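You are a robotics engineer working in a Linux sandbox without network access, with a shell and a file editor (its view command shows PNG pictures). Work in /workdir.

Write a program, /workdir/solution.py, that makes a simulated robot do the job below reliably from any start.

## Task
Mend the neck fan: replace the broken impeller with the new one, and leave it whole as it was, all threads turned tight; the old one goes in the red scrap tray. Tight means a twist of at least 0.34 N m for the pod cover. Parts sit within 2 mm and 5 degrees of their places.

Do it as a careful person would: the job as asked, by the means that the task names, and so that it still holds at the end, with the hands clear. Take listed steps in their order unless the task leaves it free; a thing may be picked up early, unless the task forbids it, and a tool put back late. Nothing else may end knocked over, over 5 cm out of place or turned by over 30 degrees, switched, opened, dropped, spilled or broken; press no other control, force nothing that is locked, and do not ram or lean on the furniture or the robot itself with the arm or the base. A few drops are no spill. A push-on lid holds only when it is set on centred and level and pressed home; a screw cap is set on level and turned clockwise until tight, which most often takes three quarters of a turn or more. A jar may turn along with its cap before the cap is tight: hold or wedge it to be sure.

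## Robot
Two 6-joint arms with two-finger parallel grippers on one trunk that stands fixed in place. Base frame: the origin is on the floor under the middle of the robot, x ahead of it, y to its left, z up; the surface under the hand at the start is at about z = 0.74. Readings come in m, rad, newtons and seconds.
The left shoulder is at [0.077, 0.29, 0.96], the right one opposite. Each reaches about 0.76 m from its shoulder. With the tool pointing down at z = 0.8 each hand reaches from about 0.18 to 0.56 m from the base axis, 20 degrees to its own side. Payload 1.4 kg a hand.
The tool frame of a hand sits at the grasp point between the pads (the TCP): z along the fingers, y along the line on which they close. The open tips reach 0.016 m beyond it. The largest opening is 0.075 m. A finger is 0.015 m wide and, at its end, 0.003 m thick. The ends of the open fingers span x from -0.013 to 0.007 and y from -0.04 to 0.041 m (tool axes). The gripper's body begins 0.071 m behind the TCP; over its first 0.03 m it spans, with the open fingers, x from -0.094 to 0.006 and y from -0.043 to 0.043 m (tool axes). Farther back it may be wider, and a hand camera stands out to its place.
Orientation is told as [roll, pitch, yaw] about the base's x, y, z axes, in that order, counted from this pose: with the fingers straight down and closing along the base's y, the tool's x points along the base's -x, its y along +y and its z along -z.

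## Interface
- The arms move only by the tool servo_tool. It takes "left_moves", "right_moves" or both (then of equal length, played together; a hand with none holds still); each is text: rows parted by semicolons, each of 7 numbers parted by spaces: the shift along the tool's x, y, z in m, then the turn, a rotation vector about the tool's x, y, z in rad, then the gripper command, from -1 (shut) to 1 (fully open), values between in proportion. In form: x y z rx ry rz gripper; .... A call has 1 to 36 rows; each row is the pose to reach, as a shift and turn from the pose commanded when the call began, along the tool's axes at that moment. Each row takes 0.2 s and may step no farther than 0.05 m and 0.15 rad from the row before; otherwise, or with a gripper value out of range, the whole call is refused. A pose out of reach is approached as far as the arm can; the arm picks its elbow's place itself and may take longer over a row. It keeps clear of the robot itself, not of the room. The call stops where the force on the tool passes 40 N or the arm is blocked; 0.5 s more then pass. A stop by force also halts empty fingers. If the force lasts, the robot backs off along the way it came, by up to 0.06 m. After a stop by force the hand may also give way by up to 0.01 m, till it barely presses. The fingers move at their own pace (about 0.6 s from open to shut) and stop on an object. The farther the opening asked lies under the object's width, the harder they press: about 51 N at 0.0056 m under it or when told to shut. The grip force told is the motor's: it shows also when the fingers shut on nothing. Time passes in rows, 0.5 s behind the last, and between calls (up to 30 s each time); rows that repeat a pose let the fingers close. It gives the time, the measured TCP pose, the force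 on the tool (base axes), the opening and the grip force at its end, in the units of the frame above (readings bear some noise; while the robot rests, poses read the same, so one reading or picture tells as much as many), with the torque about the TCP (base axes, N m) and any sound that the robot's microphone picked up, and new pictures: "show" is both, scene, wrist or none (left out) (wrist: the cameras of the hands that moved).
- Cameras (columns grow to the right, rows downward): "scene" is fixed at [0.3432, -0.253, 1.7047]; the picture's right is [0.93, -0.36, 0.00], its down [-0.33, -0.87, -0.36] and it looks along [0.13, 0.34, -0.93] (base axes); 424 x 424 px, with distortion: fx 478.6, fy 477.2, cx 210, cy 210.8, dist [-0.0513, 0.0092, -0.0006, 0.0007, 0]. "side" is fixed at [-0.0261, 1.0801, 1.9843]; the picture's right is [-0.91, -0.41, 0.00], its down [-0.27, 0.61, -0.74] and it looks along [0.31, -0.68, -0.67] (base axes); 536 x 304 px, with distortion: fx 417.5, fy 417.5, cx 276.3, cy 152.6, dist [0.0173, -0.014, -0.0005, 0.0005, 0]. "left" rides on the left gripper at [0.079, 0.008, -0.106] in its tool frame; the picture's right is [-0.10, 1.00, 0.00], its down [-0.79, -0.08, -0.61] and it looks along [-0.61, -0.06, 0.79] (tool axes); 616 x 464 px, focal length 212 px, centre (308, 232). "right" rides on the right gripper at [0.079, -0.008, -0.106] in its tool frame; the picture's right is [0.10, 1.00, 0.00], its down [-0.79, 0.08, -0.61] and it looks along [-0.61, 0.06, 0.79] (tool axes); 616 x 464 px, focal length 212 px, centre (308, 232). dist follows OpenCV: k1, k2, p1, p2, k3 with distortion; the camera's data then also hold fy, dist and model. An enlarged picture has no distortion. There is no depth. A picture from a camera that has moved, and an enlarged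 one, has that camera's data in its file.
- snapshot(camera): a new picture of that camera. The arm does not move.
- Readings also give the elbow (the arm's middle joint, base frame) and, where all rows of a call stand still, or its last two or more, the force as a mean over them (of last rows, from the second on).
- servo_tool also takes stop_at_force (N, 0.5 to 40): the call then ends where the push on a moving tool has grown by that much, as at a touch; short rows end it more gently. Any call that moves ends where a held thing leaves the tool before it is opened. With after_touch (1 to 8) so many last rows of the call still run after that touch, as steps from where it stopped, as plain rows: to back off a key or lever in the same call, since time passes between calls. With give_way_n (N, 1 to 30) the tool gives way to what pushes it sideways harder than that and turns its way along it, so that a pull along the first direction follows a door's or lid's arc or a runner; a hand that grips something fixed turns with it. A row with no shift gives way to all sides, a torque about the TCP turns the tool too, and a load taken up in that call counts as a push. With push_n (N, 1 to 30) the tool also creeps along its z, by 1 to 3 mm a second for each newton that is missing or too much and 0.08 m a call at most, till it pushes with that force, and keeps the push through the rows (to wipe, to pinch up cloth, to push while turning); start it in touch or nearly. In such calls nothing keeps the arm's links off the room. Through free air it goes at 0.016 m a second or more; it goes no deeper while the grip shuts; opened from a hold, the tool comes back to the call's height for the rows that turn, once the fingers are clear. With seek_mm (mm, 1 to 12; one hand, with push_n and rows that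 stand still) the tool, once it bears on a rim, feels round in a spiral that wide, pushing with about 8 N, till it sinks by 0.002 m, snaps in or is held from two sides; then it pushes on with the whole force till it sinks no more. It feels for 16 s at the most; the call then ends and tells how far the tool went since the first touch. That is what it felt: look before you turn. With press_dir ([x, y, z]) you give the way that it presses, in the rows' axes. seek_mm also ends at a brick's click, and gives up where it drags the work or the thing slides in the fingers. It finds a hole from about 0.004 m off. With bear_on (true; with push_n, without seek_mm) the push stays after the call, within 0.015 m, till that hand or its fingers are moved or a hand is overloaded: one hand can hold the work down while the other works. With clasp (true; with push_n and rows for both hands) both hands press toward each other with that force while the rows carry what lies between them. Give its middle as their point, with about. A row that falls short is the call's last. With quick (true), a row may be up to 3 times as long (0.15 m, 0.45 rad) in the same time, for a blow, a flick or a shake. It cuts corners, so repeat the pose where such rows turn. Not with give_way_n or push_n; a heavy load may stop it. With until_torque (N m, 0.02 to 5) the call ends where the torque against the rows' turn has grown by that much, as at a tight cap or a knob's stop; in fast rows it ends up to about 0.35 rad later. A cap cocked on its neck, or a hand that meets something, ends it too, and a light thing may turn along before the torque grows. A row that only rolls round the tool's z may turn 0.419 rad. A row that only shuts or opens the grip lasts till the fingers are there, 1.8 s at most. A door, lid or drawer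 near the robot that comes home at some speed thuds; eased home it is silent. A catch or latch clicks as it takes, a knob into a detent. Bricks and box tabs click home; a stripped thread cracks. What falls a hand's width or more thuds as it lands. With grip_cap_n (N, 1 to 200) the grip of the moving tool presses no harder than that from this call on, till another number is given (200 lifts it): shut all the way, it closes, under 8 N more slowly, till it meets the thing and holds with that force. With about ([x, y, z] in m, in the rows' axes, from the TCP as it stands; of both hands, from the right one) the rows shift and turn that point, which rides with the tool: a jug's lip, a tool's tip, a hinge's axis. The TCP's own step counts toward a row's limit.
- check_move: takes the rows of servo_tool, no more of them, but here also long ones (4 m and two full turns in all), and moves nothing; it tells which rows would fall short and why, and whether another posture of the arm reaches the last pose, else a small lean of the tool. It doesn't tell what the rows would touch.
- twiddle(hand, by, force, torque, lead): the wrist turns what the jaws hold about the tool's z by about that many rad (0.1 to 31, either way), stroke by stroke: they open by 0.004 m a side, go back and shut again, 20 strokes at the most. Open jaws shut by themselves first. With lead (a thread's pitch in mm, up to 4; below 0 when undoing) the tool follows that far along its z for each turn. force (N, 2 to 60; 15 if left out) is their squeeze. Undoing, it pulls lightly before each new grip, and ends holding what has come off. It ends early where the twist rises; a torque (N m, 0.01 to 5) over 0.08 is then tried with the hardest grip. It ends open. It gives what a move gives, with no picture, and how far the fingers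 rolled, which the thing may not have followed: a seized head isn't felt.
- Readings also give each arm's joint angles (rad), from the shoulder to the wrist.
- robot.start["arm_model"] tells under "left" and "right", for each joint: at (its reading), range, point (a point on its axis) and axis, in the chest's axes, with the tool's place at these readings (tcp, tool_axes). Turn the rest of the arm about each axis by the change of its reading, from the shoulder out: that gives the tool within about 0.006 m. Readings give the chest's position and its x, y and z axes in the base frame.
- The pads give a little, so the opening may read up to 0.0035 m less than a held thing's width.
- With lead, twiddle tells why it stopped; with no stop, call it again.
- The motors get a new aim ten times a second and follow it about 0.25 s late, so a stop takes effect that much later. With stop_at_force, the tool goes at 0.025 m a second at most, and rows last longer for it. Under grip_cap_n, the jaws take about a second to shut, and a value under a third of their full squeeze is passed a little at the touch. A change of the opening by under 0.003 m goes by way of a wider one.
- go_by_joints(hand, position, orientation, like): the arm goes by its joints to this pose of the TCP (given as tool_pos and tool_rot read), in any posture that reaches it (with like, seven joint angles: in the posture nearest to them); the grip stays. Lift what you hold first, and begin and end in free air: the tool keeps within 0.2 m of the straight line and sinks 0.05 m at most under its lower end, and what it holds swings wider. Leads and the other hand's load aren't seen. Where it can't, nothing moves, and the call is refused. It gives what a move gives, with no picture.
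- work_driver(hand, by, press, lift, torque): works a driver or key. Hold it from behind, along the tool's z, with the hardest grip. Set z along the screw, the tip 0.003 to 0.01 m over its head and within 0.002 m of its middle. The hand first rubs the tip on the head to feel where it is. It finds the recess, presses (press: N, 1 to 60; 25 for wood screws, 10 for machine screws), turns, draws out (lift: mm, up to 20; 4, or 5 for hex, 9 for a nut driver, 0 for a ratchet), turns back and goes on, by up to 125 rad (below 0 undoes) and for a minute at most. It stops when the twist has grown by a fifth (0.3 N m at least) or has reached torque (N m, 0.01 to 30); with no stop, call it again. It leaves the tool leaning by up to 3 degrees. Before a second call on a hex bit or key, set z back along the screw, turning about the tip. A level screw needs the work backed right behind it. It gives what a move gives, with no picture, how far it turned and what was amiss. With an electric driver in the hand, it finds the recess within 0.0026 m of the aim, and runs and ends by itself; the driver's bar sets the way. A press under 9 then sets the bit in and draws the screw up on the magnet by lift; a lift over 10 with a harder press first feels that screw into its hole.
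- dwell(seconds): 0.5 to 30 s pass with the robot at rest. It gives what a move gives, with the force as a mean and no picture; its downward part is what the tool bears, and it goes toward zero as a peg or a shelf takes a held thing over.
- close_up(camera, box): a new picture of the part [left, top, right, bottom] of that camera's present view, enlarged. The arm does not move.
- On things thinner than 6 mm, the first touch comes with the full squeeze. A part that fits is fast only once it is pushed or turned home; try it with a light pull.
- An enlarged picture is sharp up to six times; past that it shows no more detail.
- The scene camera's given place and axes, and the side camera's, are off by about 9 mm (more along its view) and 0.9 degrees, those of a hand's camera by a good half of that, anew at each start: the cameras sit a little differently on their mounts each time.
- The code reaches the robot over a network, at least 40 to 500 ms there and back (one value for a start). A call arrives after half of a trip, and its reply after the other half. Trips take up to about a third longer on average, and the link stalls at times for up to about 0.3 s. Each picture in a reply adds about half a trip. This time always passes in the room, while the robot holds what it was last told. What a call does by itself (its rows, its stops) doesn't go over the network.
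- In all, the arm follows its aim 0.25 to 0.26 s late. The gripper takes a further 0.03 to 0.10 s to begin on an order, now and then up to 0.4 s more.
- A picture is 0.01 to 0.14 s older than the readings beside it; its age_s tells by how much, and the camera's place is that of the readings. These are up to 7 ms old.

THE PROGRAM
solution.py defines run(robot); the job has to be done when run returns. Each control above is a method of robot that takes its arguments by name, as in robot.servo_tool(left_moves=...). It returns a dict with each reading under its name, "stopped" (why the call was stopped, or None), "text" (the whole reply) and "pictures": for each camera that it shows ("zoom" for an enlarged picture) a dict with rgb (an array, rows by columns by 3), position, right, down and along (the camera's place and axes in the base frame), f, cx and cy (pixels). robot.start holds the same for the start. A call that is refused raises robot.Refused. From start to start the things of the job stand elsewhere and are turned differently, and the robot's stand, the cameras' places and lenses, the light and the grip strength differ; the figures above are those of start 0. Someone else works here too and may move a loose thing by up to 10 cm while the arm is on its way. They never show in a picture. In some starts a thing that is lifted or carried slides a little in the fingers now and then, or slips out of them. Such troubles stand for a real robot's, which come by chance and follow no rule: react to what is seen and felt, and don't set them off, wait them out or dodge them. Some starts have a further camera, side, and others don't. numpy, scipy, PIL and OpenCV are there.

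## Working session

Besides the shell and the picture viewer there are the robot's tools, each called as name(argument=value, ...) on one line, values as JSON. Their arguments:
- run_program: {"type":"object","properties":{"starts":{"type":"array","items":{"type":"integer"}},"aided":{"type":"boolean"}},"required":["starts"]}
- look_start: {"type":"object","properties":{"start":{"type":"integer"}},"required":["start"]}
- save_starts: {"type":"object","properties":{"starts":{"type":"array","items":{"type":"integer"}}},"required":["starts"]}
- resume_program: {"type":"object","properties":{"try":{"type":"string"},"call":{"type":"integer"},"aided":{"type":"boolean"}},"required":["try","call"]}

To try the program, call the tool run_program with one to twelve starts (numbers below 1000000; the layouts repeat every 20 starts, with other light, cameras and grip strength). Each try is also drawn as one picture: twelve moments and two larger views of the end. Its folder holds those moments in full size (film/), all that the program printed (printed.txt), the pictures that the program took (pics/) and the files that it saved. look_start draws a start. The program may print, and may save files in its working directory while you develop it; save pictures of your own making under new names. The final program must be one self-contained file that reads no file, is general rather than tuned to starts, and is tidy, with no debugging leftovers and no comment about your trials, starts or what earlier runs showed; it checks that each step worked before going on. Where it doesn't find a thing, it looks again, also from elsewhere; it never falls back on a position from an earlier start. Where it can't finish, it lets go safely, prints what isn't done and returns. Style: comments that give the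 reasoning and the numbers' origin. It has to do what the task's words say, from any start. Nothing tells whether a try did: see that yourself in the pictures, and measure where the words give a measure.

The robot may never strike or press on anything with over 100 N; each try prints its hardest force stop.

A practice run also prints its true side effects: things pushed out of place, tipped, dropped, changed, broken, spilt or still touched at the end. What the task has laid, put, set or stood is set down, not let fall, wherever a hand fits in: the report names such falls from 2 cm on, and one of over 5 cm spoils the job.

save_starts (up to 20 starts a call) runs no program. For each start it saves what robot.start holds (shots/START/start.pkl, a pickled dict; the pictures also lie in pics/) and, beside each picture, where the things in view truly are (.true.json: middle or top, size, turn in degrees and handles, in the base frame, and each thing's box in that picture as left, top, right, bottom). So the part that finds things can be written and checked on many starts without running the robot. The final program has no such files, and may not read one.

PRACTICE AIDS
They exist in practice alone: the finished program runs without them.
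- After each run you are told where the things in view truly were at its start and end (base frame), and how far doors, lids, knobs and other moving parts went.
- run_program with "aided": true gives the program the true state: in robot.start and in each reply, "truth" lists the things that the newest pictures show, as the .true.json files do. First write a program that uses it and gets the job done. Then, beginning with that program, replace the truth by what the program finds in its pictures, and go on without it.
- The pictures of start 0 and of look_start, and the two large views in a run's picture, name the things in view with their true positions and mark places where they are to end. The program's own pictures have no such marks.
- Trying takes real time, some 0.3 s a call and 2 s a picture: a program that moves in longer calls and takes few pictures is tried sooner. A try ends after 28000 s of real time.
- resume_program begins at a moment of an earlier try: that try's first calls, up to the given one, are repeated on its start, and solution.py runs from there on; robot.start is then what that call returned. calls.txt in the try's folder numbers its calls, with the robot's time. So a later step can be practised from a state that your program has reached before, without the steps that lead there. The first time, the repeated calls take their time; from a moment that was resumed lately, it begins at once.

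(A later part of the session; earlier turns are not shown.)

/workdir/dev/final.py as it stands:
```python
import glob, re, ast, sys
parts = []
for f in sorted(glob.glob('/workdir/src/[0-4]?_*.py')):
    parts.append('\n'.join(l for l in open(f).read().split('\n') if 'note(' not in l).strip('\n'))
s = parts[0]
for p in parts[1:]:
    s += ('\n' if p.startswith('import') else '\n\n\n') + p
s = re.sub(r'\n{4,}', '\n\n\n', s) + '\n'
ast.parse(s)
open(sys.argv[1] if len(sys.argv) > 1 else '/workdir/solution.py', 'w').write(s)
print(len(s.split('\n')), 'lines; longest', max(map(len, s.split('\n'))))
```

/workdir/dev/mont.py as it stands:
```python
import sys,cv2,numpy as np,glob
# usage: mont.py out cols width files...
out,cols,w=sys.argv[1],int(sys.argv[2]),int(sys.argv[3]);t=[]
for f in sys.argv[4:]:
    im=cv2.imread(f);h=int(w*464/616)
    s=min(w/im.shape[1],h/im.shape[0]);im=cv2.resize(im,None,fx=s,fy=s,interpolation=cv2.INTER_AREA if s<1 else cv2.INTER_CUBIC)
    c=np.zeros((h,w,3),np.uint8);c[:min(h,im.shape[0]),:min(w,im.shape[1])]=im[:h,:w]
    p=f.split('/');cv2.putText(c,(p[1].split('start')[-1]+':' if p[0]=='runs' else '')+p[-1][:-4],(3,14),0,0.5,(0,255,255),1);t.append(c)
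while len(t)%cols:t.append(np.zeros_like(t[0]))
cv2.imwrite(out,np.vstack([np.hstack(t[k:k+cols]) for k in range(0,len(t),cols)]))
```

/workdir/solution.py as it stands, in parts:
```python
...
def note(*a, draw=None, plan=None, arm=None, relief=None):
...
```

```bash
cd /workdir; cp v/final.py solution.py; grep -c "note(" solution.py; grep -n "truth\|open(" solution.py | head; cat dev/r5.py dev/topple.py; cat dev/sum.sh dev/L.sh; tail -60 runs/039_start141/log.txt | cut -c1-220
```

```text
0
783:    def open(self, width=OPENING):
1177:            arm.open(part.opening)
1236:        arm.open(max(part.opening, 2 * part.radius + 0.012))
1305:        arm.open()
1437:            arm.open(new.opening)
1456:        arm.open(knob.opening - MM)
1501:        arm.open()
1515:                arm.open(arm.held.opening)

def topple(job, dyaw, outward):
    """dev: lets the standing knob go while it is tilted"""
    knob = job.knob
    arm = job.choose(knob)[0]
    yaw = arm.heading(knob.place) + dyaw
    l1, l2 = (42 * DEG, 0) if outward else (0, 42 * DEG)
    for k in range(6):
        if arm.reaches(*[raised(knob.tool(knob.place, yaw, l), h) for l in (l1, l2) for h in (0, .06)]): break
        l1, l2 = l1 + 2 * DEG, l2 + 2 * DEG
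    assert job.grip(knob, arm, yaw, l1)
    arm.go(raised(arm.tool, .01)); arm.go(raised(knob.tool(knob.place, yaw, l2), 0.003), 0.005)
    arm.open(0.03); arm.go(raised(arm.tool, 0.03))
    note('TOPPLED', yaw / DEG, outward, tt(job.robot.snapshot(camera=arm.side)))
    return arm
def run(robot):
    job = load('/workdir/runs/035_start141/c4.pkl', Counter(robot))
    knob = job.knob
    for dyaw, outward in ((30, True), (0, False), (-60, True), (60, False), (0, True)):
        arm = topple(job, dyaw * DEG, outward)
        def get():
            arm, _ = job.fetch(knob, job.pod); job.put_aside(arm)
        print(dyaw, outward, job.attempt(get), tt(job.robot.snapshot(camera='right'), 'retaining knob'))

def topple(job, dyaw, outward):
    """dev: lets the standing knob go while it is tilted"""
    knob = job.knob
    arm = job.choose(knob)[0]
    yaw = arm.heading(knob.place) + dyaw
    l1, l2 = (42 * DEG, 0) if outward else (0, 42 * DEG)
    for k in range(6):
        if arm.reaches(*[raised(knob.tool(knob.place, yaw, l), h) for l in (l1, l2) for h in (0, .06)]): break
        l1, l2 = l1 + 2 * DEG, l2 + 2 * DEG
    assert job.grip(knob, arm, yaw, l1)
    arm.go(raised(arm.tool, .01)); arm.go(raised(knob.tool(knob.place, yaw, l2), 0.003), 0.005)
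    arm.open(0.03); arm.go(raised(arm.tool, 0.03))
    note('TOPPLED', yaw / DEG, outward, tt(job.robot.snapshot(camera=arm.side)))
    return arm
# usage: sum.sh runprefix : one line a run
for d in runs/$1*; do echo "$d: $(tail -1 $d/log.txt | cut -c1-40) | hover $(grep -c ' hover' $d/log.txt) onto $(grep -c ' onto' $d/log.txt) | tw $(grep ' tw ' $d/log.txt | tail -1 | cut -d' ' -f4-) | $(grep 'cover seat' $d/log.txt | tail -1 | cut -d' ' -f5-) | $(tr '\n' ';' < $d/printed.txt | cut -c1-300)"; done
grep -H -e '^[0-9]* t[0-9]* !' runs/$1*/log.txt | grep -v -e 'heard: pop$' -e 'heard: snap$' | cut -c1-220
python3 dev/moves.py runs/$1*
# usage: L.sh rundir [from-call] : compact log
awk -v n=${2:-0} '$1>=n' $1/log.txt | sed 's/||.*//; s/| cov.*//; s/  */ /g; s/\[ /[/g' | cut -c1-${3:-190}
752 t1101 locate knob [434.73 -19.2  748.53] [33, 3] 0.33 -0.0156 || cov:358,-47,752 y75 t0 knob:451,-106,747 y-8 t90 old:540,-190,756 y-114 t0 new:456,-27,768 y47 t0 body:522,35,769 y-90 t0 tray:532,-190,755 y-89 t0
753 t1101 lying [441.2  -16.76 745.49] -2.6278 [39] 0.44 || cov:358,-47,752 y75 t0 knob:451,-106,747 y-8 t90 old:540,-190,756 y-114 t0 new:456,-27,768 y47 t0 body:522,35,769 y-90 t0 tray:532,-190,755 y-89 t0
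754 t1101 locate knob [470.   118.79 744.64] [22, 10] 0.29 -0.0169 || cov:358,-47,752 y75 t0 knob:451,-106,747 y-8 t90 old:540,-190,756 y-114 t0 new:456,-27,768 y47 t0 body:522,35,769 y-90 t0 tray:532,-190,755 y-89 t0
755 t1101 lying [475.58 103.4  743.25] -27.653 [35] 0.4 || cov:358,-47,752 y75 t0 knob:451,-106,747 y-8 t90 old:540,-190,756 y-114 t0 new:456,-27,768 y47 t0 body:522,35,769 y-90 t0 tray:532,-190,755 y-89 t0
757 t1112 likely knob [(0.31, array([ 0.46, -0.01])), (0.28, array([ 0.44, -0.06])), (0.27, array([0.44, 0.01])), (0.27, array([ 0.46, -0.03]))] || cov:358,-47,752 y75 t0 knob:451,-106,747 y-8 t90 old:540,-190,756 y-114 
758 t1112 locate knob [451.88  -9.21 740.57] [37, 6] 0.4 -0.0493 || cov:358,-47,752 y75 t0 knob:451,-106,747 y-8 t90 old:540,-190,756 y-114 t0 new:456,-27,768 y47 t0 body:522,35,769 y-90 t0 tray:532,-190,755 y-89 t0
759 t1112 lying [474.64 -26.21 746.18] -92.0722 [51] 0.59 || cov:358,-47,752 y75 t0 knob:451,-106,747 y-8 t90 old:540,-190,756 y-114 t0 new:456,-27,768 y47 t0 body:522,35,769 y-90 t0 tray:532,-190,755 y-89 t0
760 t1112 TROUBLE the fallen knob is out of reach cov:358,-47,752 y75 t0 knob:451,-106,747 y-8 t90 old:540,-190,756 y-114 t0 new:456,-27,768 y47 t0 body:522,35,769 y-90 t0 tray:532,-190,755 y-89 t0
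761 t1120 choice knob right 15.0 32.0 220.5575
763 t1125 locate knob [479.17 -15.58 739.65] [28, 5] 0.31 -0.0491 || cov:358,-47,752 y75 t0 knob:451,-106,747 y-8 t90 old:540,-190,756 y-114 t0 new:456,-27,768 y47 t0 body:522,35,769 y-90 t0 tray:532,-190,755 y-89 t0
765 t1129 likely knob [(0.35, array([ 0.45, -0.01])), (0.34, array([ 0.45, -0.01])), (0.33, array([ 0.36, -0.05])), (0.32, array([0.47, 0.08]))] || cov:358,-47,752 y75 t0 knob:451,-106,747 y-8 t90 old:540,-190,756 y-114 
766 t1129 locate knob [452.86 -11.55 755.41] [37, 5] 0.39 0.0251 || cov:358,-47,752 y75 t0 knob:451,-106,747 y-8 t90 old:540,-190,756 y-114 t0 new:456,-27,768 y47 t0 body:522,35,769 y-90 t0 tray:532,-190,755 y-89 t0
767 t1129 lying [455.32 -14.84 747.96] -87.658 [43] 0.49 || cov:358,-47,752 y75 t0 knob:451,-106,747 y-8 t90 old:540,-190,756 y-114 t0 new:456,-27,768 y47 t0 body:522,35,769 y-90 t0 tray:532,-190,755 y-89 t0
768 t1129 locate knob [453.45 -11.37 754.58] [39, 7] 0.43 0.0265 || cov:358,-47,752 y75 t0 knob:451,-106,747 y-8 t90 old:540,-190,756 y-114 t0 new:456,-27,768 y47 t0 body:522,35,769 y-90 t0 tray:532,-190,755 y-89 t0
769 t1129 lying [453.5   -9.13 742.01] 118.2088 [46] 0.52 || cov:358,-47,752 y75 t0 knob:451,-106,747 y-8 t90 old:540,-190,756 y-114 t0 new:456,-27,768 y47 t0 body:522,35,769 y-90 t0 tray:532,-190,755 y-89 t0
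770 t1129 locate knob [351.3  -58.4  741.03] [37, 4] 0.38 -0.0107 || cov:358,-47,752 y75 t0 knob:451,-106,747 y-8 t90 old:540,-190,756 y-114 t0 new:456,-27,768 y47 t0 body:522,35,769 y-90 t0 tray:532,-190,755 y-89 t0
771 t1129 lying [350.47 -59.66 736.11] -33.2976 [42] 0.48 || cov:358,-47,752 y75 t0 knob:451,-106,747 y-8 t90 old:540,-190,756 y-114 t0 new:456,-27,768 y47 t0 body:522,35,769 y-90 t0 tray:532,-190,755 y-89 t0
772 t1129 locate knob [474.3   83.13 750.22] [26, 8] 0.31 0.2248 || cov:358,-47,752 y75 t0 knob:451,-106,747 y-8 t90 old:540,-190,756 y-114 t0 new:456,-27,768 y47 t0 body:522,35,769 y-90 t0 tray:532,-190,755 y-89 t0
773 t1129 lying [479.05  89.53 747.99] -179.6661 [32] 0.36 || cov:358,-47,752 y75 t0 knob:451,-106,747 y-8 t90 old:540,-190,756 y-114 t0 new:456,-27,768 y47 t0 body:522,35,769 y-90 t0 tray:532,-190,755 y-89 t0
775 t1139 likely knob [(0.37, array([0.47, 0.07])), (0.33, array([ 0.45, -0.06])), (0.32, array([ 0.44, -0.1 ])), (0.31, array([ 0.45, -0.01]))] || cov:358,-47,752 y75 t0 knob:451,-106,747 y-8 t90 old:540,-190,756 y-114 
776 t1139 locate knob [472.11  77.75 753.98] [23, 10] 0.31 0.215 || cov:358,-47,752 y75 t0 knob:451,-106,747 y-8 t90 old:540,-190,756 y-114 t0 new:456,-27,768 y47 t0 body:522,35,769 y-90 t0 tray:532,-190,755 y-89 t0
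777 t1139 lying [471.15  83.93 741.17] -34.9539 [42] 0.48 || cov:358,-47,752 y75 t0 knob:451,-106,747 y-8 t90 old:540,-190,756 y-114 t0 new:456,-27,768 y47 t0 body:522,35,769 y-90 t0 tray:532,-190,755 y-89 t0
778 t1139 locate knob [456.46 -48.79 744.77] [32, 5] 0.34 -0.0041 || cov:358,-47,752 y75 t0 knob:451,-106,747 y-8 t90 old:540,-190,756 y-114 t0 new:456,-27,768 y47 t0 body:522,35,769 y-90 t0 tray:532,-190,755 y-89 t0
779 t1139 lying [449.31 -51.4  750.73] 89.2205 [39] 0.44 || cov:358,-47,752 y75 t0 knob:451,-106,747 y-8 t90 old:540,-190,756 y-114 t0 new:456,-27,768 y47 t0 body:522,35,769 y-90 t0 tray:532,-190,755 y-89 t0
780 t1139 locate knob [443.48 -99.78 732.82] [32, 2] 0.31 -0.0127 || cov:358,-47,752 y75 t0 knob:451,-106,747 y-8 t90 old:540,-190,756 y-114 t0 new:456,-27,768 y47 t0 body:522,35,769 y-90 t0 tray:532,-190,755 y-89 t0
781 t1139 lying [ 442.09 -112.03  737.41] -98.5496 [50] 0.57 || cov:358,-47,752 y75 t0 knob:451,-106,747 y-8 t90 old:540,-190,756 y-114 t0 new:456,-27,768 y47 t0 body:522,35,769 y-90 t0 tray:532,-190,755 y-89 t0
781 t1139 stand right 55.2212 42.0 -32.0
783 t1150 locate fallen knob [ 438.9  -105.59  736.21] [70] 0.8 -0.0074 || cov:358,-47,752 y75 t0 knob:451,-106,747 y-8 t90 old:540,-190,756 y-114 t0 new:456,-27,768 y47 t0 body:522,35,769 y-90 t0 tray:532,-190,755 y-89 
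785 t1152 locate fallen knob [ 437.59 -103.19  736.52] [66] 0.75 -0.0039 || cov:358,-47,752 y75 t0 knob:451,-106,747 y-8 t90 old:540,-190,756 y-114 t0 new:456,-27,768 y47 t0 body:522,35,769 y-90 t0 tray:532,-190,755 y-89
785 t1152 hover [-0.73  2.54 -0.44]
787 t1154 locate fallen knob [ 437.94 -102.96  736.51] [66] 0.75 -0.0021 || cov:358,-47,752 y75 t0 knob:451,-106,747 y-8 t90 old:540,-190,756 y-114 t0 new:456,-27,768 y47 t0 body:522,35,769 y-90 t0 tray:532,-190,755 y-89
787 t1154 hover [-0.52  0.39  0.23]
789 t1156 locate fallen knob [ 437.93 -103.61  736.78] [67] 0.76 -0.0028 || cov:358,-47,752 y75 t0 knob:451,-106,747 y-8 t90 old:540,-190,756 y-114 t0 new:456,-27,768 y47 t0 body:522,35,769 y-90 t0 tray:532,-190,755 y-89
789 t1156 round [ 0.78  0.35 -0.42]
790 t1159 shut 0.0124 | F [-0.9 -0.5  1.5] Mz 0.0 w 0.0124 tcp [ 438.69 -109.29  755.02] cmd-read [-1.43  0.16  0.57]
790 t1159 put 0 0 60.0
793 t1167 stood 16.5 743.537 cov:358,-47,752 y75 t0 knob:453,-112,755 y128 t164 old:540,-190,756 y-114 t0 new:456,-27,768 y47 t0 body:522,35,769 y-90 t0 tray:532,-190,755 y-89 t0 | F [2.2 2.7 5.3] Mz -0.08 w 0.0124 tcp [
795 t1171 choice knob right 0.0 20.0 2.3856
802 t1184 locate knob [ 439.07 -104.64  738.37] [81, 0] 0.75 -0.0065 || cov:358,-48,752 y75 t0 knob:450,-110,750 y128 t180 old:540,-190,756 y-114 t0 new:456,-27,768 y47 t0 body:522,35,769 y-90 t0 tray:532,-190,755 y-89 t
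804 t1186 locate knob [ 437.87 -102.17  738.23] [77, 0] 0.71 -0.0075 || cov:358,-48,752 y75 t0 knob:450,-110,750 y128 t180 old:540,-190,756 y-114 t0 new:456,-27,768 y47 t0 body:522,35,769 y-90 t0 tray:532,-190,755 y-89 t
804 t1186 hover [-0.14  3.05  0.17]
806 t1188 locate knob [ 438.15 -102.36  738.36] [78, 0] 0.72 -0.0052 || cov:358,-48,752 y75 t0 knob:450,-110,750 y128 t180 old:540,-190,756 y-114 t0 new:456,-27,768 y47 t0 body:522,35,769 y-90 t0 tray:532,-190,755 y-89 t
806 t1188 hover [ 1.47 -1.21  0.6 ]
808 t1190 locate knob [ 438.23 -102.4   738.27] [76, 0] 0.7 -0.0062 || cov:358,-48,752 y75 t0 knob:450,-110,750 y128 t180 old:540,-190,756 y-114 t0 new:456,-27,768 y47 t0 body:522,35,769 y-90 t0 tray:532,-190,755 y-89 t0
808 t1190 hover [-0.36 -0.85 -0.87]
810 t1192 locate knob [ 438.65 -102.67  738.63] [69, 5] 0.69 -0.0062 || cov:358,-48,752 y75 t0 knob:450,-110,750 y128 t180 old:540,-190,756 y-114 t0 new:456,-27,768 y47 t0 body:522,35,769 y-90 t0 tray:532,-190,755 y-89 t
810 t1192 round [-0.72  0.21  0.36]
811 t1195 shut 0.0119 | F [-1.2 -0.7  1.7] Mz -0.02 w 0.0119 tcp [ 436.55 -102.83  770.32] cmd-read [ 0.19 -0.97 -0.61]
812 t1196 parking knob
812 t1196 carry [777. 777. 777. 777.]
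814 t1199 spot [ 0.45 -0.09] 0.0 || cov:358,-48,752 y75 t0 knob:459,-101,792 y130 t178 old:540,-190,756 y-114 t0 new:456,-27,768 y47 t0 body:522,35,769 y-90 t0 tray:532,-190,755 y-89 t0
815 t1199 grasp knob 3.0591 [ 1.17  0.48 -1.08] 37 62 0.75
817 t1205 set knob [-1.57  0.05 -0.99] | F [-0.8  0.3  1.7] Mz -0.04 w 0.0119 tcp [441.12 -96.39 771.56] cmd-read [0. 0. 0.]
820 t1208 choice knob right 0.0 20.0 2.1862
822 t1212 locate knob [447.01 -95.01 738.1 ] [53, 7] 0.56 -0.0058 || cov:358,-48,752 y75 t0 knob:456,-101,750 y131 t180 old:540,-190,756 y-114 t0 new:456,-27,768 y47 t0 body:522,35,769 y-90 t0 tray:532,-190,755 y-89 t0
824 t1214 locate knob [444.91 -93.21 736.89] [49, 14] 0.58 -0.0096 || cov:358,-48,752 y75 t0 knob:456,-101,750 y131 t180 old:540,-190,756 y-114 t0 new:456,-27,768 y47 t0 body:522,35,769 y-90 t0 tray:532,-190,755 y-89 t0
824 t1214 hover [-0.57  2.74 -3.32]
826 t1216 locate knob [444.19 -93.85 737.28] [47, 15] 0.57 -0.0058 || cov:358,-48,752 y75 t0 knob:456,-101,750 y131 t180 old:540,-190,756 y-114 t0 new:456,-27,768 y47 t0 body:522,35,769 y-90 t0 tray:532,-190,755 y-89 t0
826 t1216 hover [-1.39  0.23  2.13]
828 t1219 locate knob [445.35 -92.96 736.76] [46, 13] 0.55 -0.006 || cov:358,-48,752 y75 t0 knob:456,-101,750 y131 t180 old:540,-190,756 y-114 t0 new:456,-27,768 y47 t0 body:522,35,769 y-90 t0 tray:532,-190,755 y-89 t0
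```

run_program(starts=[1000,1001,1002])

```text
start 1000: the program ran to its end; ended at 357 s after 231 calls; force stops 0; side effects: none; picture: runs/040_start1000/film.png
truly, at the start (base frame, m): new impeller middle [0.411, -0.193, 0.752], turned -52.0 degrees; pod cover middle [0.455, 0.073, 0.78], turned -90.0 degrees; broken impeller middle [0.455, 0.073, 0.768], turned -90.0 degrees; red scrap tray top [0.591, -0.053, 0.744], turned -34.0 degrees; pink fan box middle [0.385, -0.276, 0.778], turned -91.0 degrees; neck fan body middle [0.522, 0.135, 0.769], turned -90.0 degrees; purple fan box middle [0.385, -0.362, 0.778], turned -90.0 degrees; scent pad middle [0.503, 0.455, 0.745], turned -90.0 degrees; red scrap tray middle [0.591, -0.053, 0.755], turned -34.0 degrees; yellow key middle [0.363, 0.525, 0.745], turned -90.0 degrees; blue cell middle [0.453, 0.523, 0.754], turned -90.0 degrees; scent cap middle [0.568, 0.455, 0.745], turned -90.0 degrees; white lead box middle [0.398, -0.441, 0.76], turned -89.0 degrees; shipping label middle [0.568, -0.39, 0.815], turned -90.0 degrees; white key middle [0.363, 0.58, 0.745], turned -90.0 degrees
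truly, at the end (base frame, m): new impeller middle [0.454, 0.073, 0.768], turned -34.0 degrees; retaining knob middle [0.454, 0.073, 0.778], turned -88.0 degrees; pod cover middle [0.454, 0.073, 0.78], turned 15.0 degrees; broken impeller middle [0.592, -0.055, 0.756], turned -107.0 degrees; red scrap tray top [0.591, -0.053, 0.744], turned -34.0 degrees; purple fan box middle [0.385, -0.362, 0.778], turned -90.0 degrees; pink fan box middle [0.385, -0.276, 0.778], turned -91.0 degrees; white lead box middle [0.398, -0.441, 0.76], turned -89.0 degrees; fan carton left bottom flap middle [0.35, -0.6, 0.749], turned to 0.0 degrees (shut 90.0, open 0.0); blue cell middle [0.453, 0.523, 0.754], turned -90.0 degrees; fan carton front bottom flap middle [0.347, -0.62, 0.742], turned to 0.0 degrees (shut 90.0, open 0.0); scent pad middle [0.503, 0.455, 0.745], turned -90.0 degrees; shipping label middle [0.568, -0.39, 0.815], turned -90.0 degrees; fan carton left wall middle [0.448, -0.6, 0.749], turned to 2.0 degrees (shut 90.0, open 0.0); fan carton middle [0.448, -0.62, 0.742], turned -90.0 degrees; key board middle [0.453, 0.612, 0.758], turned -90.0 degrees
truly, parts that move: fan carton left bottom flap turns from 90 (shut) to 0 (open) degrees: 0 at the start, 0 to 0 on the way, 0 at the end; fan carton front bottom flap turns from 90 (shut) to 0 (open) degrees: 0 at the start, 0 to 0 on the way, 0 at the end; fan carton left wall turns from 90 (shut) to 0 (open) degrees: 2 at the start, 2 to 2 on the way, 2 at the end; fan carton left top flap turns from 90 (shut) to 0 (open) degrees: 0 at the start, 0 to 0 on the way, 0 at the end; fan carton front top flap turns from 90 (shut) to 0 (open) degrees: 0 at the start, 0 to 0 on the way, 0 at the end

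start 1001: the program ran to its end; ended at 376 s after 217 calls; force stops 0; side effects: none; picture: runs/040_start1001/film.png
truly, at the start (base frame, m): new impeller middle [0.312, -0.146, 0.752], turned 43.0 degrees; pod cover middle [0.455, -0.027, 0.78], turned -90.0 degrees; broken impeller middle [0.455, -0.027, 0.768], turned -90.0 degrees; red scrap tray top [0.531, -0.19, 0.744], turned -89.0 degrees; pink fan box middle [0.385, -0.376, 0.778], turned -91.0 degrees; red scrap tray middle [0.531, -0.19, 0.755], turned -89.0 degrees; neck fan body middle [0.522, 0.035, 0.769], turned -90.0 degrees; purple fan box middle [0.385, -0.462, 0.778], turned -90.0 degrees; yellow key middle [0.363, 0.425, 0.745], turned -90.0 degrees; scent pad middle [0.503, 0.355, 0.745], turned -90.0 degrees
truly, at the end (base frame, m): new impeller middle [0.454, -0.027, 0.768], turned 45.0 degrees; retaining knob middle [0.454, -0.027, 0.778], turned -92.0 degrees; pod cover middle [0.454, -0.027, 0.78], turned 16.0 degrees; broken impeller middle [0.529, -0.191, 0.756], turned -111.0 degrees; red scrap tray top [0.531, -0.19, 0.744], turned -89.0 degrees; pink fan box middle [0.385, -0.376, 0.778], turned -91.0 degrees; purple fan box middle [0.385, -0.462, 0.778], turned -90.0 degrees; yellow key middle [0.363, 0.425, 0.745], turned -90.0 degrees; blue cell middle [0.453, 0.423, 0.754], turned -90.0 degrees; white lead box middle [0.398, -0.541, 0.76], turned -89.0 degrees; scent pad middle [0.503, 0.355, 0.745], turned -90.0 degrees; shipping label middle [0.568, -0.49, 0.815], turned -90.0 degrees; scent cap middle [0.568, 0.355, 0.745], turned -90.0 degrees; small rotor middle [0.568, 0.44, 0.751], turned -90.0 degrees; red scrap tray middle [0.531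, -0.19, 0.755], turned -89.0 degrees; label feeder middle [0.594, -0.49, 0.777], turned -90.0 degrees
truly, parts that move: fan carton left bottom flap turns from 90 (shut) to 0 (open) degrees: 0 at the start, 0 to 0 on the way, 0 at the end; fan carton front bottom flap turns from 90 (shut) to 0 (open) degrees: 0 at the start, 0 to 0 on the way, 0 at the end; fan carton left wall turns from 90 (shut) to 0 (open) degrees: 2 at the start, 2 to 2 on the way, 2 at the end

start 1002: the program ran to its end; ended at 446 s after 222 calls; force stops 0; side effects: none; picture: runs/040_start1002/film.png
truly, at the start (base frame, m): new impeller middle [0.416, -0.053, 0.752], turned -107.0 degrees; pod cover middle [0.455, 0.023, 0.78], turned -90.0 degrees; broken impeller middle [0.455, 0.023, 0.768], turned -90.0 degrees; red scrap tray top [0.563, -0.17, 0.744], turned -73.0 degrees; pink fan box middle [0.385, -0.326, 0.778], turned -91.0 degrees; neck fan body middle [0.522, 0.085, 0.769], turned -90.0 degrees; purple fan box middle [0.385, -0.412, 0.778], turned -90.0 degrees; red scrap tray middle [0.563, -0.17, 0.755], turned -73.0 degrees; white lead box middle [0.398, -0.491, 0.76], turned -89.0 degrees; scent pad middle [0.503, 0.405, 0.745], turned -90.0 degrees; shipping label middle [0.568, -0.44, 0.815], turned -90.0 degrees; yellow key middle [0.363, 0.475, 0.745], turned -90.0 degrees; blue cell middle [0.453, 0.473, 0.754], turned -90.0 degrees; scent cap middle [0.568, 0.405, 0.745], turned -90.0 degrees
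truly, at the end (base frame, m): new impeller middle [0.454, 0.023, 0.768], turned -99.0 degrees; retaining knob middle [0.454, 0.023, 0.778], turned -79.0 degrees; pod cover middle [0.454, 0.023, 0.78], turned -3.0 degrees; broken impeller middle [0.563, -0.173, 0.756], turned -115.0 degrees; red scrap tray top [0.563, -0.17, 0.744], turned -73.0 degrees; pink fan box middle [0.385, -0.326, 0.778], turned -91.0 degrees; purple fan box middle [0.385, -0.412, 0.778], turned -90.0 degrees; white lead box middle [0.398, -0.491, 0.76], turned -89.0 degrees; scent pad middle [0.503, 0.405, 0.745], turned -90.0 degrees; shipping label middle [0.568, -0.44, 0.815], turned -90.0 degrees; fan carton left bottom flap middle [0.35, -0.65, 0.749], turned to 0.0 degrees (shut 90.0, open 0.0); scent cap middle [0.568, 0.405, 0.745], turned -90.0 degrees; fan carton front bottom flap middle [0.347, -0.67, 0.742], turned to 0.0 degrees (shut 90.0, open 0.0); label feeder middle [0.594, -0.44, 0.777], turned -90.0 degrees; small rotor middle [0.568, 0.49, 0.751], turned -90.0 degrees; fan carton left wall middle [0.448, -0.65, 0.749], turned to 2.0 degrees (shut 90.0, open 0.0)
truly, parts that move: fan carton left bottom flap turns from 90 (shut) to 0 (open) degrees: 0 at the start, 0 to 0 on the way, 0 at the end; fan carton front bottom flap turns from 90 (shut) to 0 (open) degrees: 0 at the start, 0 to 0 on the way, 0 at the end; fan carton left wall turns from 90 (shut) to 0 (open) degrees: 2 at the start, 2 to 2 on the way, 2 at the end
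```

```bash
cd /workdir; cat dev/dbg.py | head -120; cat dev/lib.py; ls runs/039_start141 | head -30; ls runs/039_start141 | wc -l; grep -n "likely\|TOPPLED\|stood\|stand " runs/039_start141/log.txt | sed 's/cov:[^ ]* y[^ ]* t[^ ]*//; s/old:.*//' | cut -c1-250
```

```text
# ---- development only
import pickle, os, sys, time
np.set_printoptions(precision=2, suppress=True, linewidth=200)
NAMES = {'pod cover': 'cov', 'retaining knob': 'knob', 'broken impeller': 'old', 'new impeller': 'new', 'neck fan body': 'body', 'red scrap tray': 'tray'}
def truth(r, name):
    for t in r.get('truth', []):
        if t['name'] == name and 'centre' in t: return t
def tt(r, *names):
    return ' '.join(f"{NAMES[n]}:{','.join(str(int(round(v*1e3))) for v in t['centre'])} y{t['yaw']:.0f} t{t['tilt']}" for n in (names or NAMES) for t in [truth(r, n)] if t)
def draw(name, view, fits, scale=1):
    im = cv2.resize(view.rgb[..., ::-1].astype(np.uint8), None, fx=scale, fy=scale)
    for f in fits:
        for e in f.edges:
            for q, m in zip(e.found, e.misses(f.pose)):
                cv2.circle(im, tuple(np.round(((q + .5) * scale - .5)*8).astype(int)), 8, (0, 255, 0) if abs(m) < .7 else (0, 0, 255), -1, shift=3)
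    cv2.imwrite(name, im)
_draw = draw
class Counter:
    now = None
    def __init__(s, robot): s.r = robot; s.n = 0; s.start = robot.start; s.Refused = robot.Refused; s.last = {}; s.truth = {}; Counter.now = s
    def __getattr__(s, k):
        def f(**kw):
            s.n += 1; r = getattr(s.r, k)(**kw)
            if 't' in r: s.last = r
            if r.get('pictures'): s.truth = r
            odd = [l[:140] for l in r['text'].split('\n') if not l.startswith(('left_', 'right_', 'chest', 't:', 'left joints', 'right joints', 'truth', 'picture', 'zoom', 'stops so far', 'left:', 'right:', 'scene:'))]
            if odd and k == 'servo_tool': note('!', *odd)
            return r
        return f
_log = []
def note(*a, draw=None, plan=None, arm=None, relief=None):
    c = Counter.now
    if not _log: _log.append(open('log.txt', 'w')); os.makedirs('d', exist_ok=True)
    if arm is not None: a = a + ('| F', arm.force, 'Mz', arm.twist, 'w', arm.width, 'tcp', arm.tool[:3, 3] / MM, 'cmd-read', (arm.command - arm.read)[:3, 3] / MM)
    if draw and a[0] in ('lying', 'pod', 'locate', 'seat', 'under', 'tray', 'spot', 'likely'): a = a + ('||', tt(c.truth))
    print(c.n, 't%.0f' % c.last.get('t', 0), *[round(x, 4) if isinstance(x, float) else x for x in a], file=_log[0], flush=True)
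    if draw:
        v = draw[0]; _draw('d/%03d_%s.jpg' % (c.n, a[0].replace(' ', '_')), v, draw[1:])
        pickle.dump(dict(data=dict(rgb=v.rgb.astype(np.uint8), f=v.focal[0], fy=v.focal[1], cx=v.centre[0] + .5, cy=v.centre[1] + .5, right=v.camera[:3, 0], down=v.camera[:3, 1], along=v.camera[:3, 2], position=v.camera[:3, 3]), white=v.white, hidden=np.packbits(v.hidden), place=getattr(draw[-1], 'place', None), truth=c.truth.get('truth')), open('d/%03d_%s.pkl' % (c.n, a[0].replace(' ', '_')), 'wb'))
    if relief is not None: cv2.imwrite('d/%03d_relief.png' % c.n, ((relief - .73) * 2900).clip(0, 255).astype(np.uint8)[::-1, ::-1])
    if plan:
        bare, cost = plan; im = np.dstack([bare * 120, bare * 120, np.isfinite(cost) * 255]).astype(np.uint8); im[np.unravel_index(cost.argmin(), cost.shape)] = 255
        cv2.imwrite('d/%03d_%s.png' % (c.n, a[0]), im[::-1, ::-1])
def save(name, job):
    r = job.robot; job.robot = None
    for a in job.arms: a.robot = None
    import copy
    def plain(o): return dict(o.__dict__)
    st = dict(n=r.n, job={k: v for k, v in job.__dict__.items() if k not in ('arms', 'parts', 'fallen', 'cover', 'knob', 'old', 'new', 'views')}, arms=[{k: (v.name if k == 'held' and v else v) for k, v in a.__dict__.items()} for a in job.arms], parts=[{k: v for k, v in p.__dict__.items() if k in ('place', 'fitted', 'lost')} for p in job.parts])
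    pickle.dump(st, open(name + '.pkl', 'wb')); job.robot = r
    for a in job.arms: a.robot = r
    note('CHECKPOINT', name)
def load(path, robot):
    st = pickle.load(open(path, 'rb')); robot.n = st['n']; real = robot.start
    robot.start = pickle.load(open('/workdir/shots/0/start.pkl', 'rb')); job = Job(robot); robot.start = real
    job.__dict__.update(st['job']); job.robot = robot
    for p, d in zip(job.parts, st['parts']): p.__dict__.update(d)
    for a, d in zip(job.arms, st['arms']):
        a.__dict__.update(d); a.robot = robot; a.held = next((p for p in job.parts if p.name == a.held), None)
    return job
def unpack(path):
    e = pickle.load(open(path, 'rb')); v = View(e['data'], e['white']); v.hidden = np.unpackbits(e['hidden'])[:v.hidden.size].reshape(v.hidden.shape); return v, e
import glob
for _f in sorted(glob.glob('/workdir/src/[1-4]?_*.py')) + ['/workdir/dev/dbg.py']: exec(open(_f).read())
from scipy.optimize import least_squares
def multi(entries, circles, axis0, reaches=(14, 8, 5, 3, 2), fixed=(), out='v/a.png', prior=(0.15*DEG, 0.4*MM), cols=2):
    """circles: name -> (r, z, channel fn, sign, part fn(cos to eye), zname); joint fit of the axis, radii, heights"""
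    names = list(circles); n = len(entries)
    znames = sorted({c[5] for c in circles.values()}); z0 = {c[5]: c[1] for c in circles.values()}
    x = np.r_[axis0, [circles[k][0] for k in names], [z0[k] for k in znames], np.zeros(6 * n)]; x0 = x.copy(); m = 2 + len(names) + len(znames)
    views = [View(e['pic'], e['white']) for e in entries]
    def cam(x, i): return inv(entries[i]['seen'] @ nudge(x[m + 6 * i:m + 6 * i + 6]) @ entries[i]['mount']) @ shift(x[0], x[1], 0)
    def rz(x, k): return x[2 + names.index(k)], x[2 + len(names) + znames.index(circles[k][5])]
    for reach in reaches:
        E = []
        for i, v in enumerate(views):
            eye = inv(cam(x, i))[:3, 3]; u = np.r_[eye[:2] / norm(eye[:2]), 0]
            for k in names:
                c = ring(*rz(x, k), 120); c = c[circles[k][4](c.out @ u)]
                e = Edges(v, cam(x, i), c, circles[k][2](v), circles[k][3], reach, 1.0); e.keep(e.strength > 0.012)
                E.append((i, k, e, e.points[:, :2] / norm(e.points[:, :2], axis=1)[:, None]))
        def res(x):
            r = []
            for i, k, e, d in E:
                R, z = rz(x, k); e.points = np.c_[d * R, np.full(len(d), z)]; r.append(e.misses(cam(x, i)))
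            pr = [x[m:].reshape(-1, 6) / np.r_[[prior[0]] * 3, [prior[1]] * 3] * 0.7]
            fx = [(x[2 + len(names) + znames.index(k)] - z0[k]) / 1e-5 if k in znames else (x[2 + names.index(k)] - circles[k][0]) / 1e-5 for k in fixed]
            return np.r_[np.concatenate(r), pr[0].ravel(), fx]
        x = least_squares(res, x, loss='cauchy', f_scale=max(.5, reach / 4), x_scale=1e-3).x
    res(x)
    print('axis', x[:2] / MM); print(x[m:].reshape(-1, 6) / np.r_[[DEG] * 3, [MM] * 3])
    for k in names: print(k, np.array(rz(x, k)) / MM, [(int((abs(e.misses(cam(x, i))) < .7).sum()), len(e.points)) for i, kk, e, d in E if kk == k])
    ims = []
    for j, v in enumerate(views):
        im = v.rgb[..., ::-1].astype(np.uint8).copy()
        for i, k, e, d in E:
            if i == j:
                for q, mm in zip(e.found, e.misses(cam(x, i))): cv2.circle(im, tuple(np.round(q * 8).astype(int)), 8, (0, 255, 0) if abs(mm) < .7 else (0, 0, 255), -1, shift=3)
        ims.append(im)
    while len(ims) % cols: ims.append(ims[0] * 0)
    cv2.imwrite(out, np.vstack([np.hstack(ims[k:k + cols]) for k in range(0, len(ims), cols)]))
    return x
calls.txt
d
film
film.png
log.txt
pics
printed.txt
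solution.py
8
12:166 t268 TOPPLED 57.9653 True  knob:459,-92,747 y154 t90 
15:170 t276 likely knob [(0.34, array([0.47, 0.07])), (0.33, array([0.44, 0.13])), (0.31, array([ 0.39, -0.38])), (0.31, array([ 0.49, -0.14]))] ||  knob:459,-92,747 y154 t90 
24:180 t285 likely knob [(0.33, array([ 0.45, -0.1 ])), (0.32, array([ 0.44, -0.01])), (0.3, array([ 0.49, -0.14])), (0.29, array([0.47, 0.12]))] ||  knob:459,-92,747 y154 t90 
27:182 t285 stand right 36.0629 20.0 20.0
39:196 t311 stood 90.1134 739.3101  knob:464,-130,749 y-145 t90 
42:202 t325 likely knob [(0.32, array([ 0.33, -0.04])), (0.31, array([ 0.49, -0.13])), (0.31, array([0.47, 0.12])), (0.3, array([ 0.36, -0.04]))] ||  knob:464,-130,747 y-145 t90 
51:212 t334 likely knob [(0.32, array([ 0.47, -0.05])), (0.31, array([ 0.44, -0.01])), (0.3, array([ 0.49, -0.14])), (0.28, array([ 0.53, -0.18]))] ||  knob:464,-130,747 y-145 t90 
60:225 t347 likely knob [(0.32, array([ 0.46, -0.03])), (0.26, array([ 0.44, -0.06])), (0.25, array([ 0.54, -0.19])), (0.25, array([0.48, 0.08]))] ||  knob:464,-130,747 y-145 t90 
68:238 t368 likely knob [(0.31, array([ 0.34, -0.03])), (0.3, array([0.47, 0.08])), (0.3, array([ 0.34, -0.03])), (0.28, array([ 0.44, -0.06]))] ||  knob:464,-130,747 y-145 t90 
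77:248 t378 likely knob [(0.31, array([0.47, 0.08])), (0.31, array([0.45, 0.13])), (0.28, array([ 0.5 , -0.14])), (0.27, array([ 0.45, -0.01]))] ||  knob:464,-130,747 y-145 t90 
86:262 t396 likely knob [(0.56, array([ 0.45, -0.12])), (0.35, array([ 0.45, -0.12])), (0.28, array([ 0.33, -0.05])), (0.26, array([0.46, 0.08]))] ||  knob:464,-130,747 y-145 t90 
89:264 t396 stand right 280.3566 34.0 -32.0
101:282 t430 stood 23.8483 743.3063  knob:425,-125,760 y-68 t24 
131:323 t488 TOPPLED 28.1972 False  knob:449,-105,747 y-57 t90 
134:327 t495 likely knob [(0.31, array([ 0.33, -0.04])), (0.31, array([ 0.33, -0.03])), (0.3, array([ 0.43, -0.1 ])), (0.3, array([0.44, 0.13]))] ||  knob:449,-105,747 y-57 t90 
141:333 t495 stand right 5.333 42.0 -32.0
151:345 t523 stood 15.5548 746.0468  knob:449,-153,758 y32 t16 
181:389 t587 TOPPLED -31.8197 True  knob:463,-106,747 y54 t90 
184:393 t596 likely knob [(0.32, array([ 0.33, -0.04])), (0.32, array([0.47, 0.08])), (0.31, array([ 0.33, -0.04])), (0.29, array([ 0.39, -0.38]))] ||  knob:463,-106,747 y54 t90 
193:403 t605 likely knob [(0.32, array([ 0.49, -0.14])), (0.32, array([ 0.45, -0.1 ])), (0.28, array([0.44, 0.13])), (0.27, array([ 0.44, -0.01]))] ||  knob:463,-106,747 y54 t90 
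198:407 t605 stand right -62.3133 20.0 20.0
210:421 t630 stood 90.3343 739.1389  knob:464,-105,748 y31 t90 
213:427 t643 likely knob [(0.3, array([0.47, 0.12])), (0.3, array([ 0.39, -0.38])), (0.27, array([ 0.33, -0.04])), (0.27, array([ 0.36, -0.05]))] ||  knob:464,-104,747 y31 t90 
222:437 t653 likely knob [(0.33, array([ 0.49, -0.14])), (0.32, array([0.47, 0.07])), (0.27, array([ 0.44, -0.01])), (0.27, array([ 0.45, -0.1 ]))] ||  knob:464,-104,747 y31 t90 
231:445 t653 stand right 95.281 34.0 -32.0
236:453 t678 likely knob [(0.31, array([ 0.49, -0.13])), (0.31, array([ 0.33, -0.03])), (0.3, array([0.47, 0.08])), (0.29, array([ 0.39, -0.38]))] ||  knob:464,-104,747 y31 t90 
245:463 t688 likely knob [(0.34, array([ 0.49, -0.14])), (0.33, array([ 0.44, -0.01])), (0.32, array([0.47, 0.12])), (0.27, array([0.47, 0.07]))] ||  knob:464,-104,747 y31 t90 
254:476 t701 likely knob [(0.31, array([ 0.35, -0.06])), (0.3, array([ 0.46, -0.03])), (0.28, array([ 0.44, -0.06])), (0.26, array([ 0.46, -0.03]))] ||  knob:464,-104,747 y31 t90 
262:490 t727 likely knob [(0.37, array([ 0.33, -0.03])), (0.29, array([0.47, 0.08])), (0.29, array([0.45, 0.13])), (0.27, array([ 0.49, -0.04]))] ||  knob:464,-104,747 y31 t90 
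271:500 t736 likely knob [(0.33, array([ 0.45, -0.06])), (0.31, array([0.47, 0.07])), (0.29, array([ 0.45, -0.01])), (0.28, array([0.48, 0.12]))] ||  knob:464,-104,747 y31 t90 
280:514 t754 likely knob [(0.58, array([ 0.45, -0.09])), (0.55, array([ 0.45, -0.09])), (0.52, array([ 0.45, -0.09])), (0.34, array([ 0.45, -0.09]))] ||  knob:464,-104,747 y31 t90 
283:516 t754 stand right 273.1068 42.0 -32.0
297:537 t793 stood 16.0288 744.1656  knob:425,-98,760 y45 t164 
335:586 t863 TOPPLED 88.071 False  knob:451,-106,747 y-8 t90 
338:593 t876 likely knob [(0.34, array([0.47, 0.08])), (0.31, array([ 0.36, -0.05])), (0.28, array([ 0.33, -0.04])), (0.27, array([ 0.39, -0.38]))] ||  knob:451,-106,747 y-8 t90 
347:603 t886 likely knob [(0.31, array([ 0.49, -0.14])), (0.31, array([0.47, 0.07])), (0.27, array([ 0.37, -0.04])), (0.27, array([ 0.56, -0.14]))] ||  knob:451,-106,747 y-8 t90 
356:613 t896 likely knob [(0.32, array([0.48, 0.1 ])), (0.28, array([ 0.46, -0.01])), (0.26, array([ 0.47, -0.22])), (0.24, array([ 0.46, -0.03]))] ||  knob:451,-106,747 y-8 t90 
364:623 t916 likely knob [(0.37, array([0.47, 0.08])), (0.34, array([ 0.36, -0.05])), (0.34, array([0.44, 0.13])), (0.3, array([ 0.44, -0.1 ]))] ||  knob:451,-106,747 y-8 t90 
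373:631 t916 stand left 308.2277 34.0 -32.0
390:655 t968 likely knob [(0.34, array([0.44, 0.14])), (0.34, array([ 0.33, -0.03])), (0.29, array([ 0.33, -0.04])), (0.27, array([ 0.39, -0.38]))] ||  knob:451,-106,747 y-8 t90 
399:665 t978 likely knob [(0.32, array([ 0.49, -0.14])), (0.3, array([ 0.44, -0.01])), (0.29, array([0.47, 0.07])), (0.27, array([ 0.44, -0.11]))] ||  knob:451,-106,747 y-8 t90 
408:673 t978 stand left 307.7589 42.0 -32.0
412:681 t1009 likely knob [(0.3, array([ 0.39, -0.38])), (0.3, array([0.47, 0.08])), (0.3, array([ 0.36, -0.04])), (0.3, array([ 0.33, -0.04]))] ||  knob:451,-106,747 y-8 t90 
421:691 t1019 likely knob [(0.32, array([ 0.44, -0.01])), (0.31, array([0.47, 0.07])), (0.31, array([ 0.49, -0.14])), (0.29, array([0.47, 0.12]))] ||  knob:451,-106,747 y-8 t90 
430:701 t1028 likely knob [(0.31, array([ 0.56, -0.19])), (0.3, array([ 0.46, -0.03])), (0.3, array([ 0.46, -0.03])), (0.28, array([ 0.44, -0.06]))] ||  knob:451,-106,747 y-8 t90 
438:714 t1050 likely knob [(0.32, array([ 0.36, -0.05])), (0.31, array([0.47, 0.11])), (0.3, array([0.47, 0.08])), (0.29, array([ 0.44, -0.1 ]))] ||  knob:451,-106,747 y-8 t90 
447:722 t1050 stand left 308.2955 34.0 -32.0
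454:737 t1090 likely knob [(0.32, array([0.47, 0.08])), (0.31, array([ 0.33, -0.03])), (0.31, array([ 0.39, -0.38])), (0.3, array([0.47, 0.12]))] ||  knob:451,-106,747 y-8 t90 
463:747 t1101 likely knob [(0.32, array([0.44, 0.13])), (0.32, array([0.47, 0.07])), (0.31, array([ 0.44, -0.01])), (0.31, array([0.47, 0.12]))] ||  knob:451,-106,747 y-8 t90 
472:757 t1112 likely knob [(0.31, array([ 0.46, -0.01])), (0.28, array([ 0.44, -0.06])), (0.27, array([0.44, 0.01])), (0.27, array([ 0.46, -0.03]))] ||  knob:451,-106,747 y-8 t90 
478:765 t1129 likely knob [(0.35, array([ 0.45, -0.01])), (0.34, array([ 0.45, -0.01])), (0.33, array([ 0.36, -0.05])), (0.32, array([0.47, 0.08]))] ||  knob:451,-106,747 y-8 t90 
487:775 t1139 likely knob [(0.37, array([0.47, 0.07])), (0.33, array([ 0.45, -0.06])), (0.32, array([ 0.44, -0.1 ])), (0.31, array([ 0.45, -0.01]))] ||  knob:451,-106,747 y-8 t90 
494:781 t1139 stand right 55.2212 42.0 -32.0
504:793 t1167 stood 16.5 743.537  knob:453,-112,755 y128 t164 
```

```bash
cd /workdir; D=runs/039_start141/d; ls $D | grep -E "^(170|180|181|182|202|262|263|264|514|515|516|593|603)_.*jpg"; python3 dev/mont.py v/a.png 3 616 $D/170_likely.jpg $D/180_likely.jpg $D/202_likely.jpg $D/262_likely.jpg $D/593_likely.jpg $D/603_likely.jpg
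```

```text
170_likely.jpg
180_likely.jpg
181_locate.jpg
182_lying.jpg
202_likely.jpg
262_likely.jpg
263_locate.jpg
264_lying.jpg
514_likely.jpg
515_locate.jpg
516_lying.jpg
593_likely.jpg
603_likely.jpg
```

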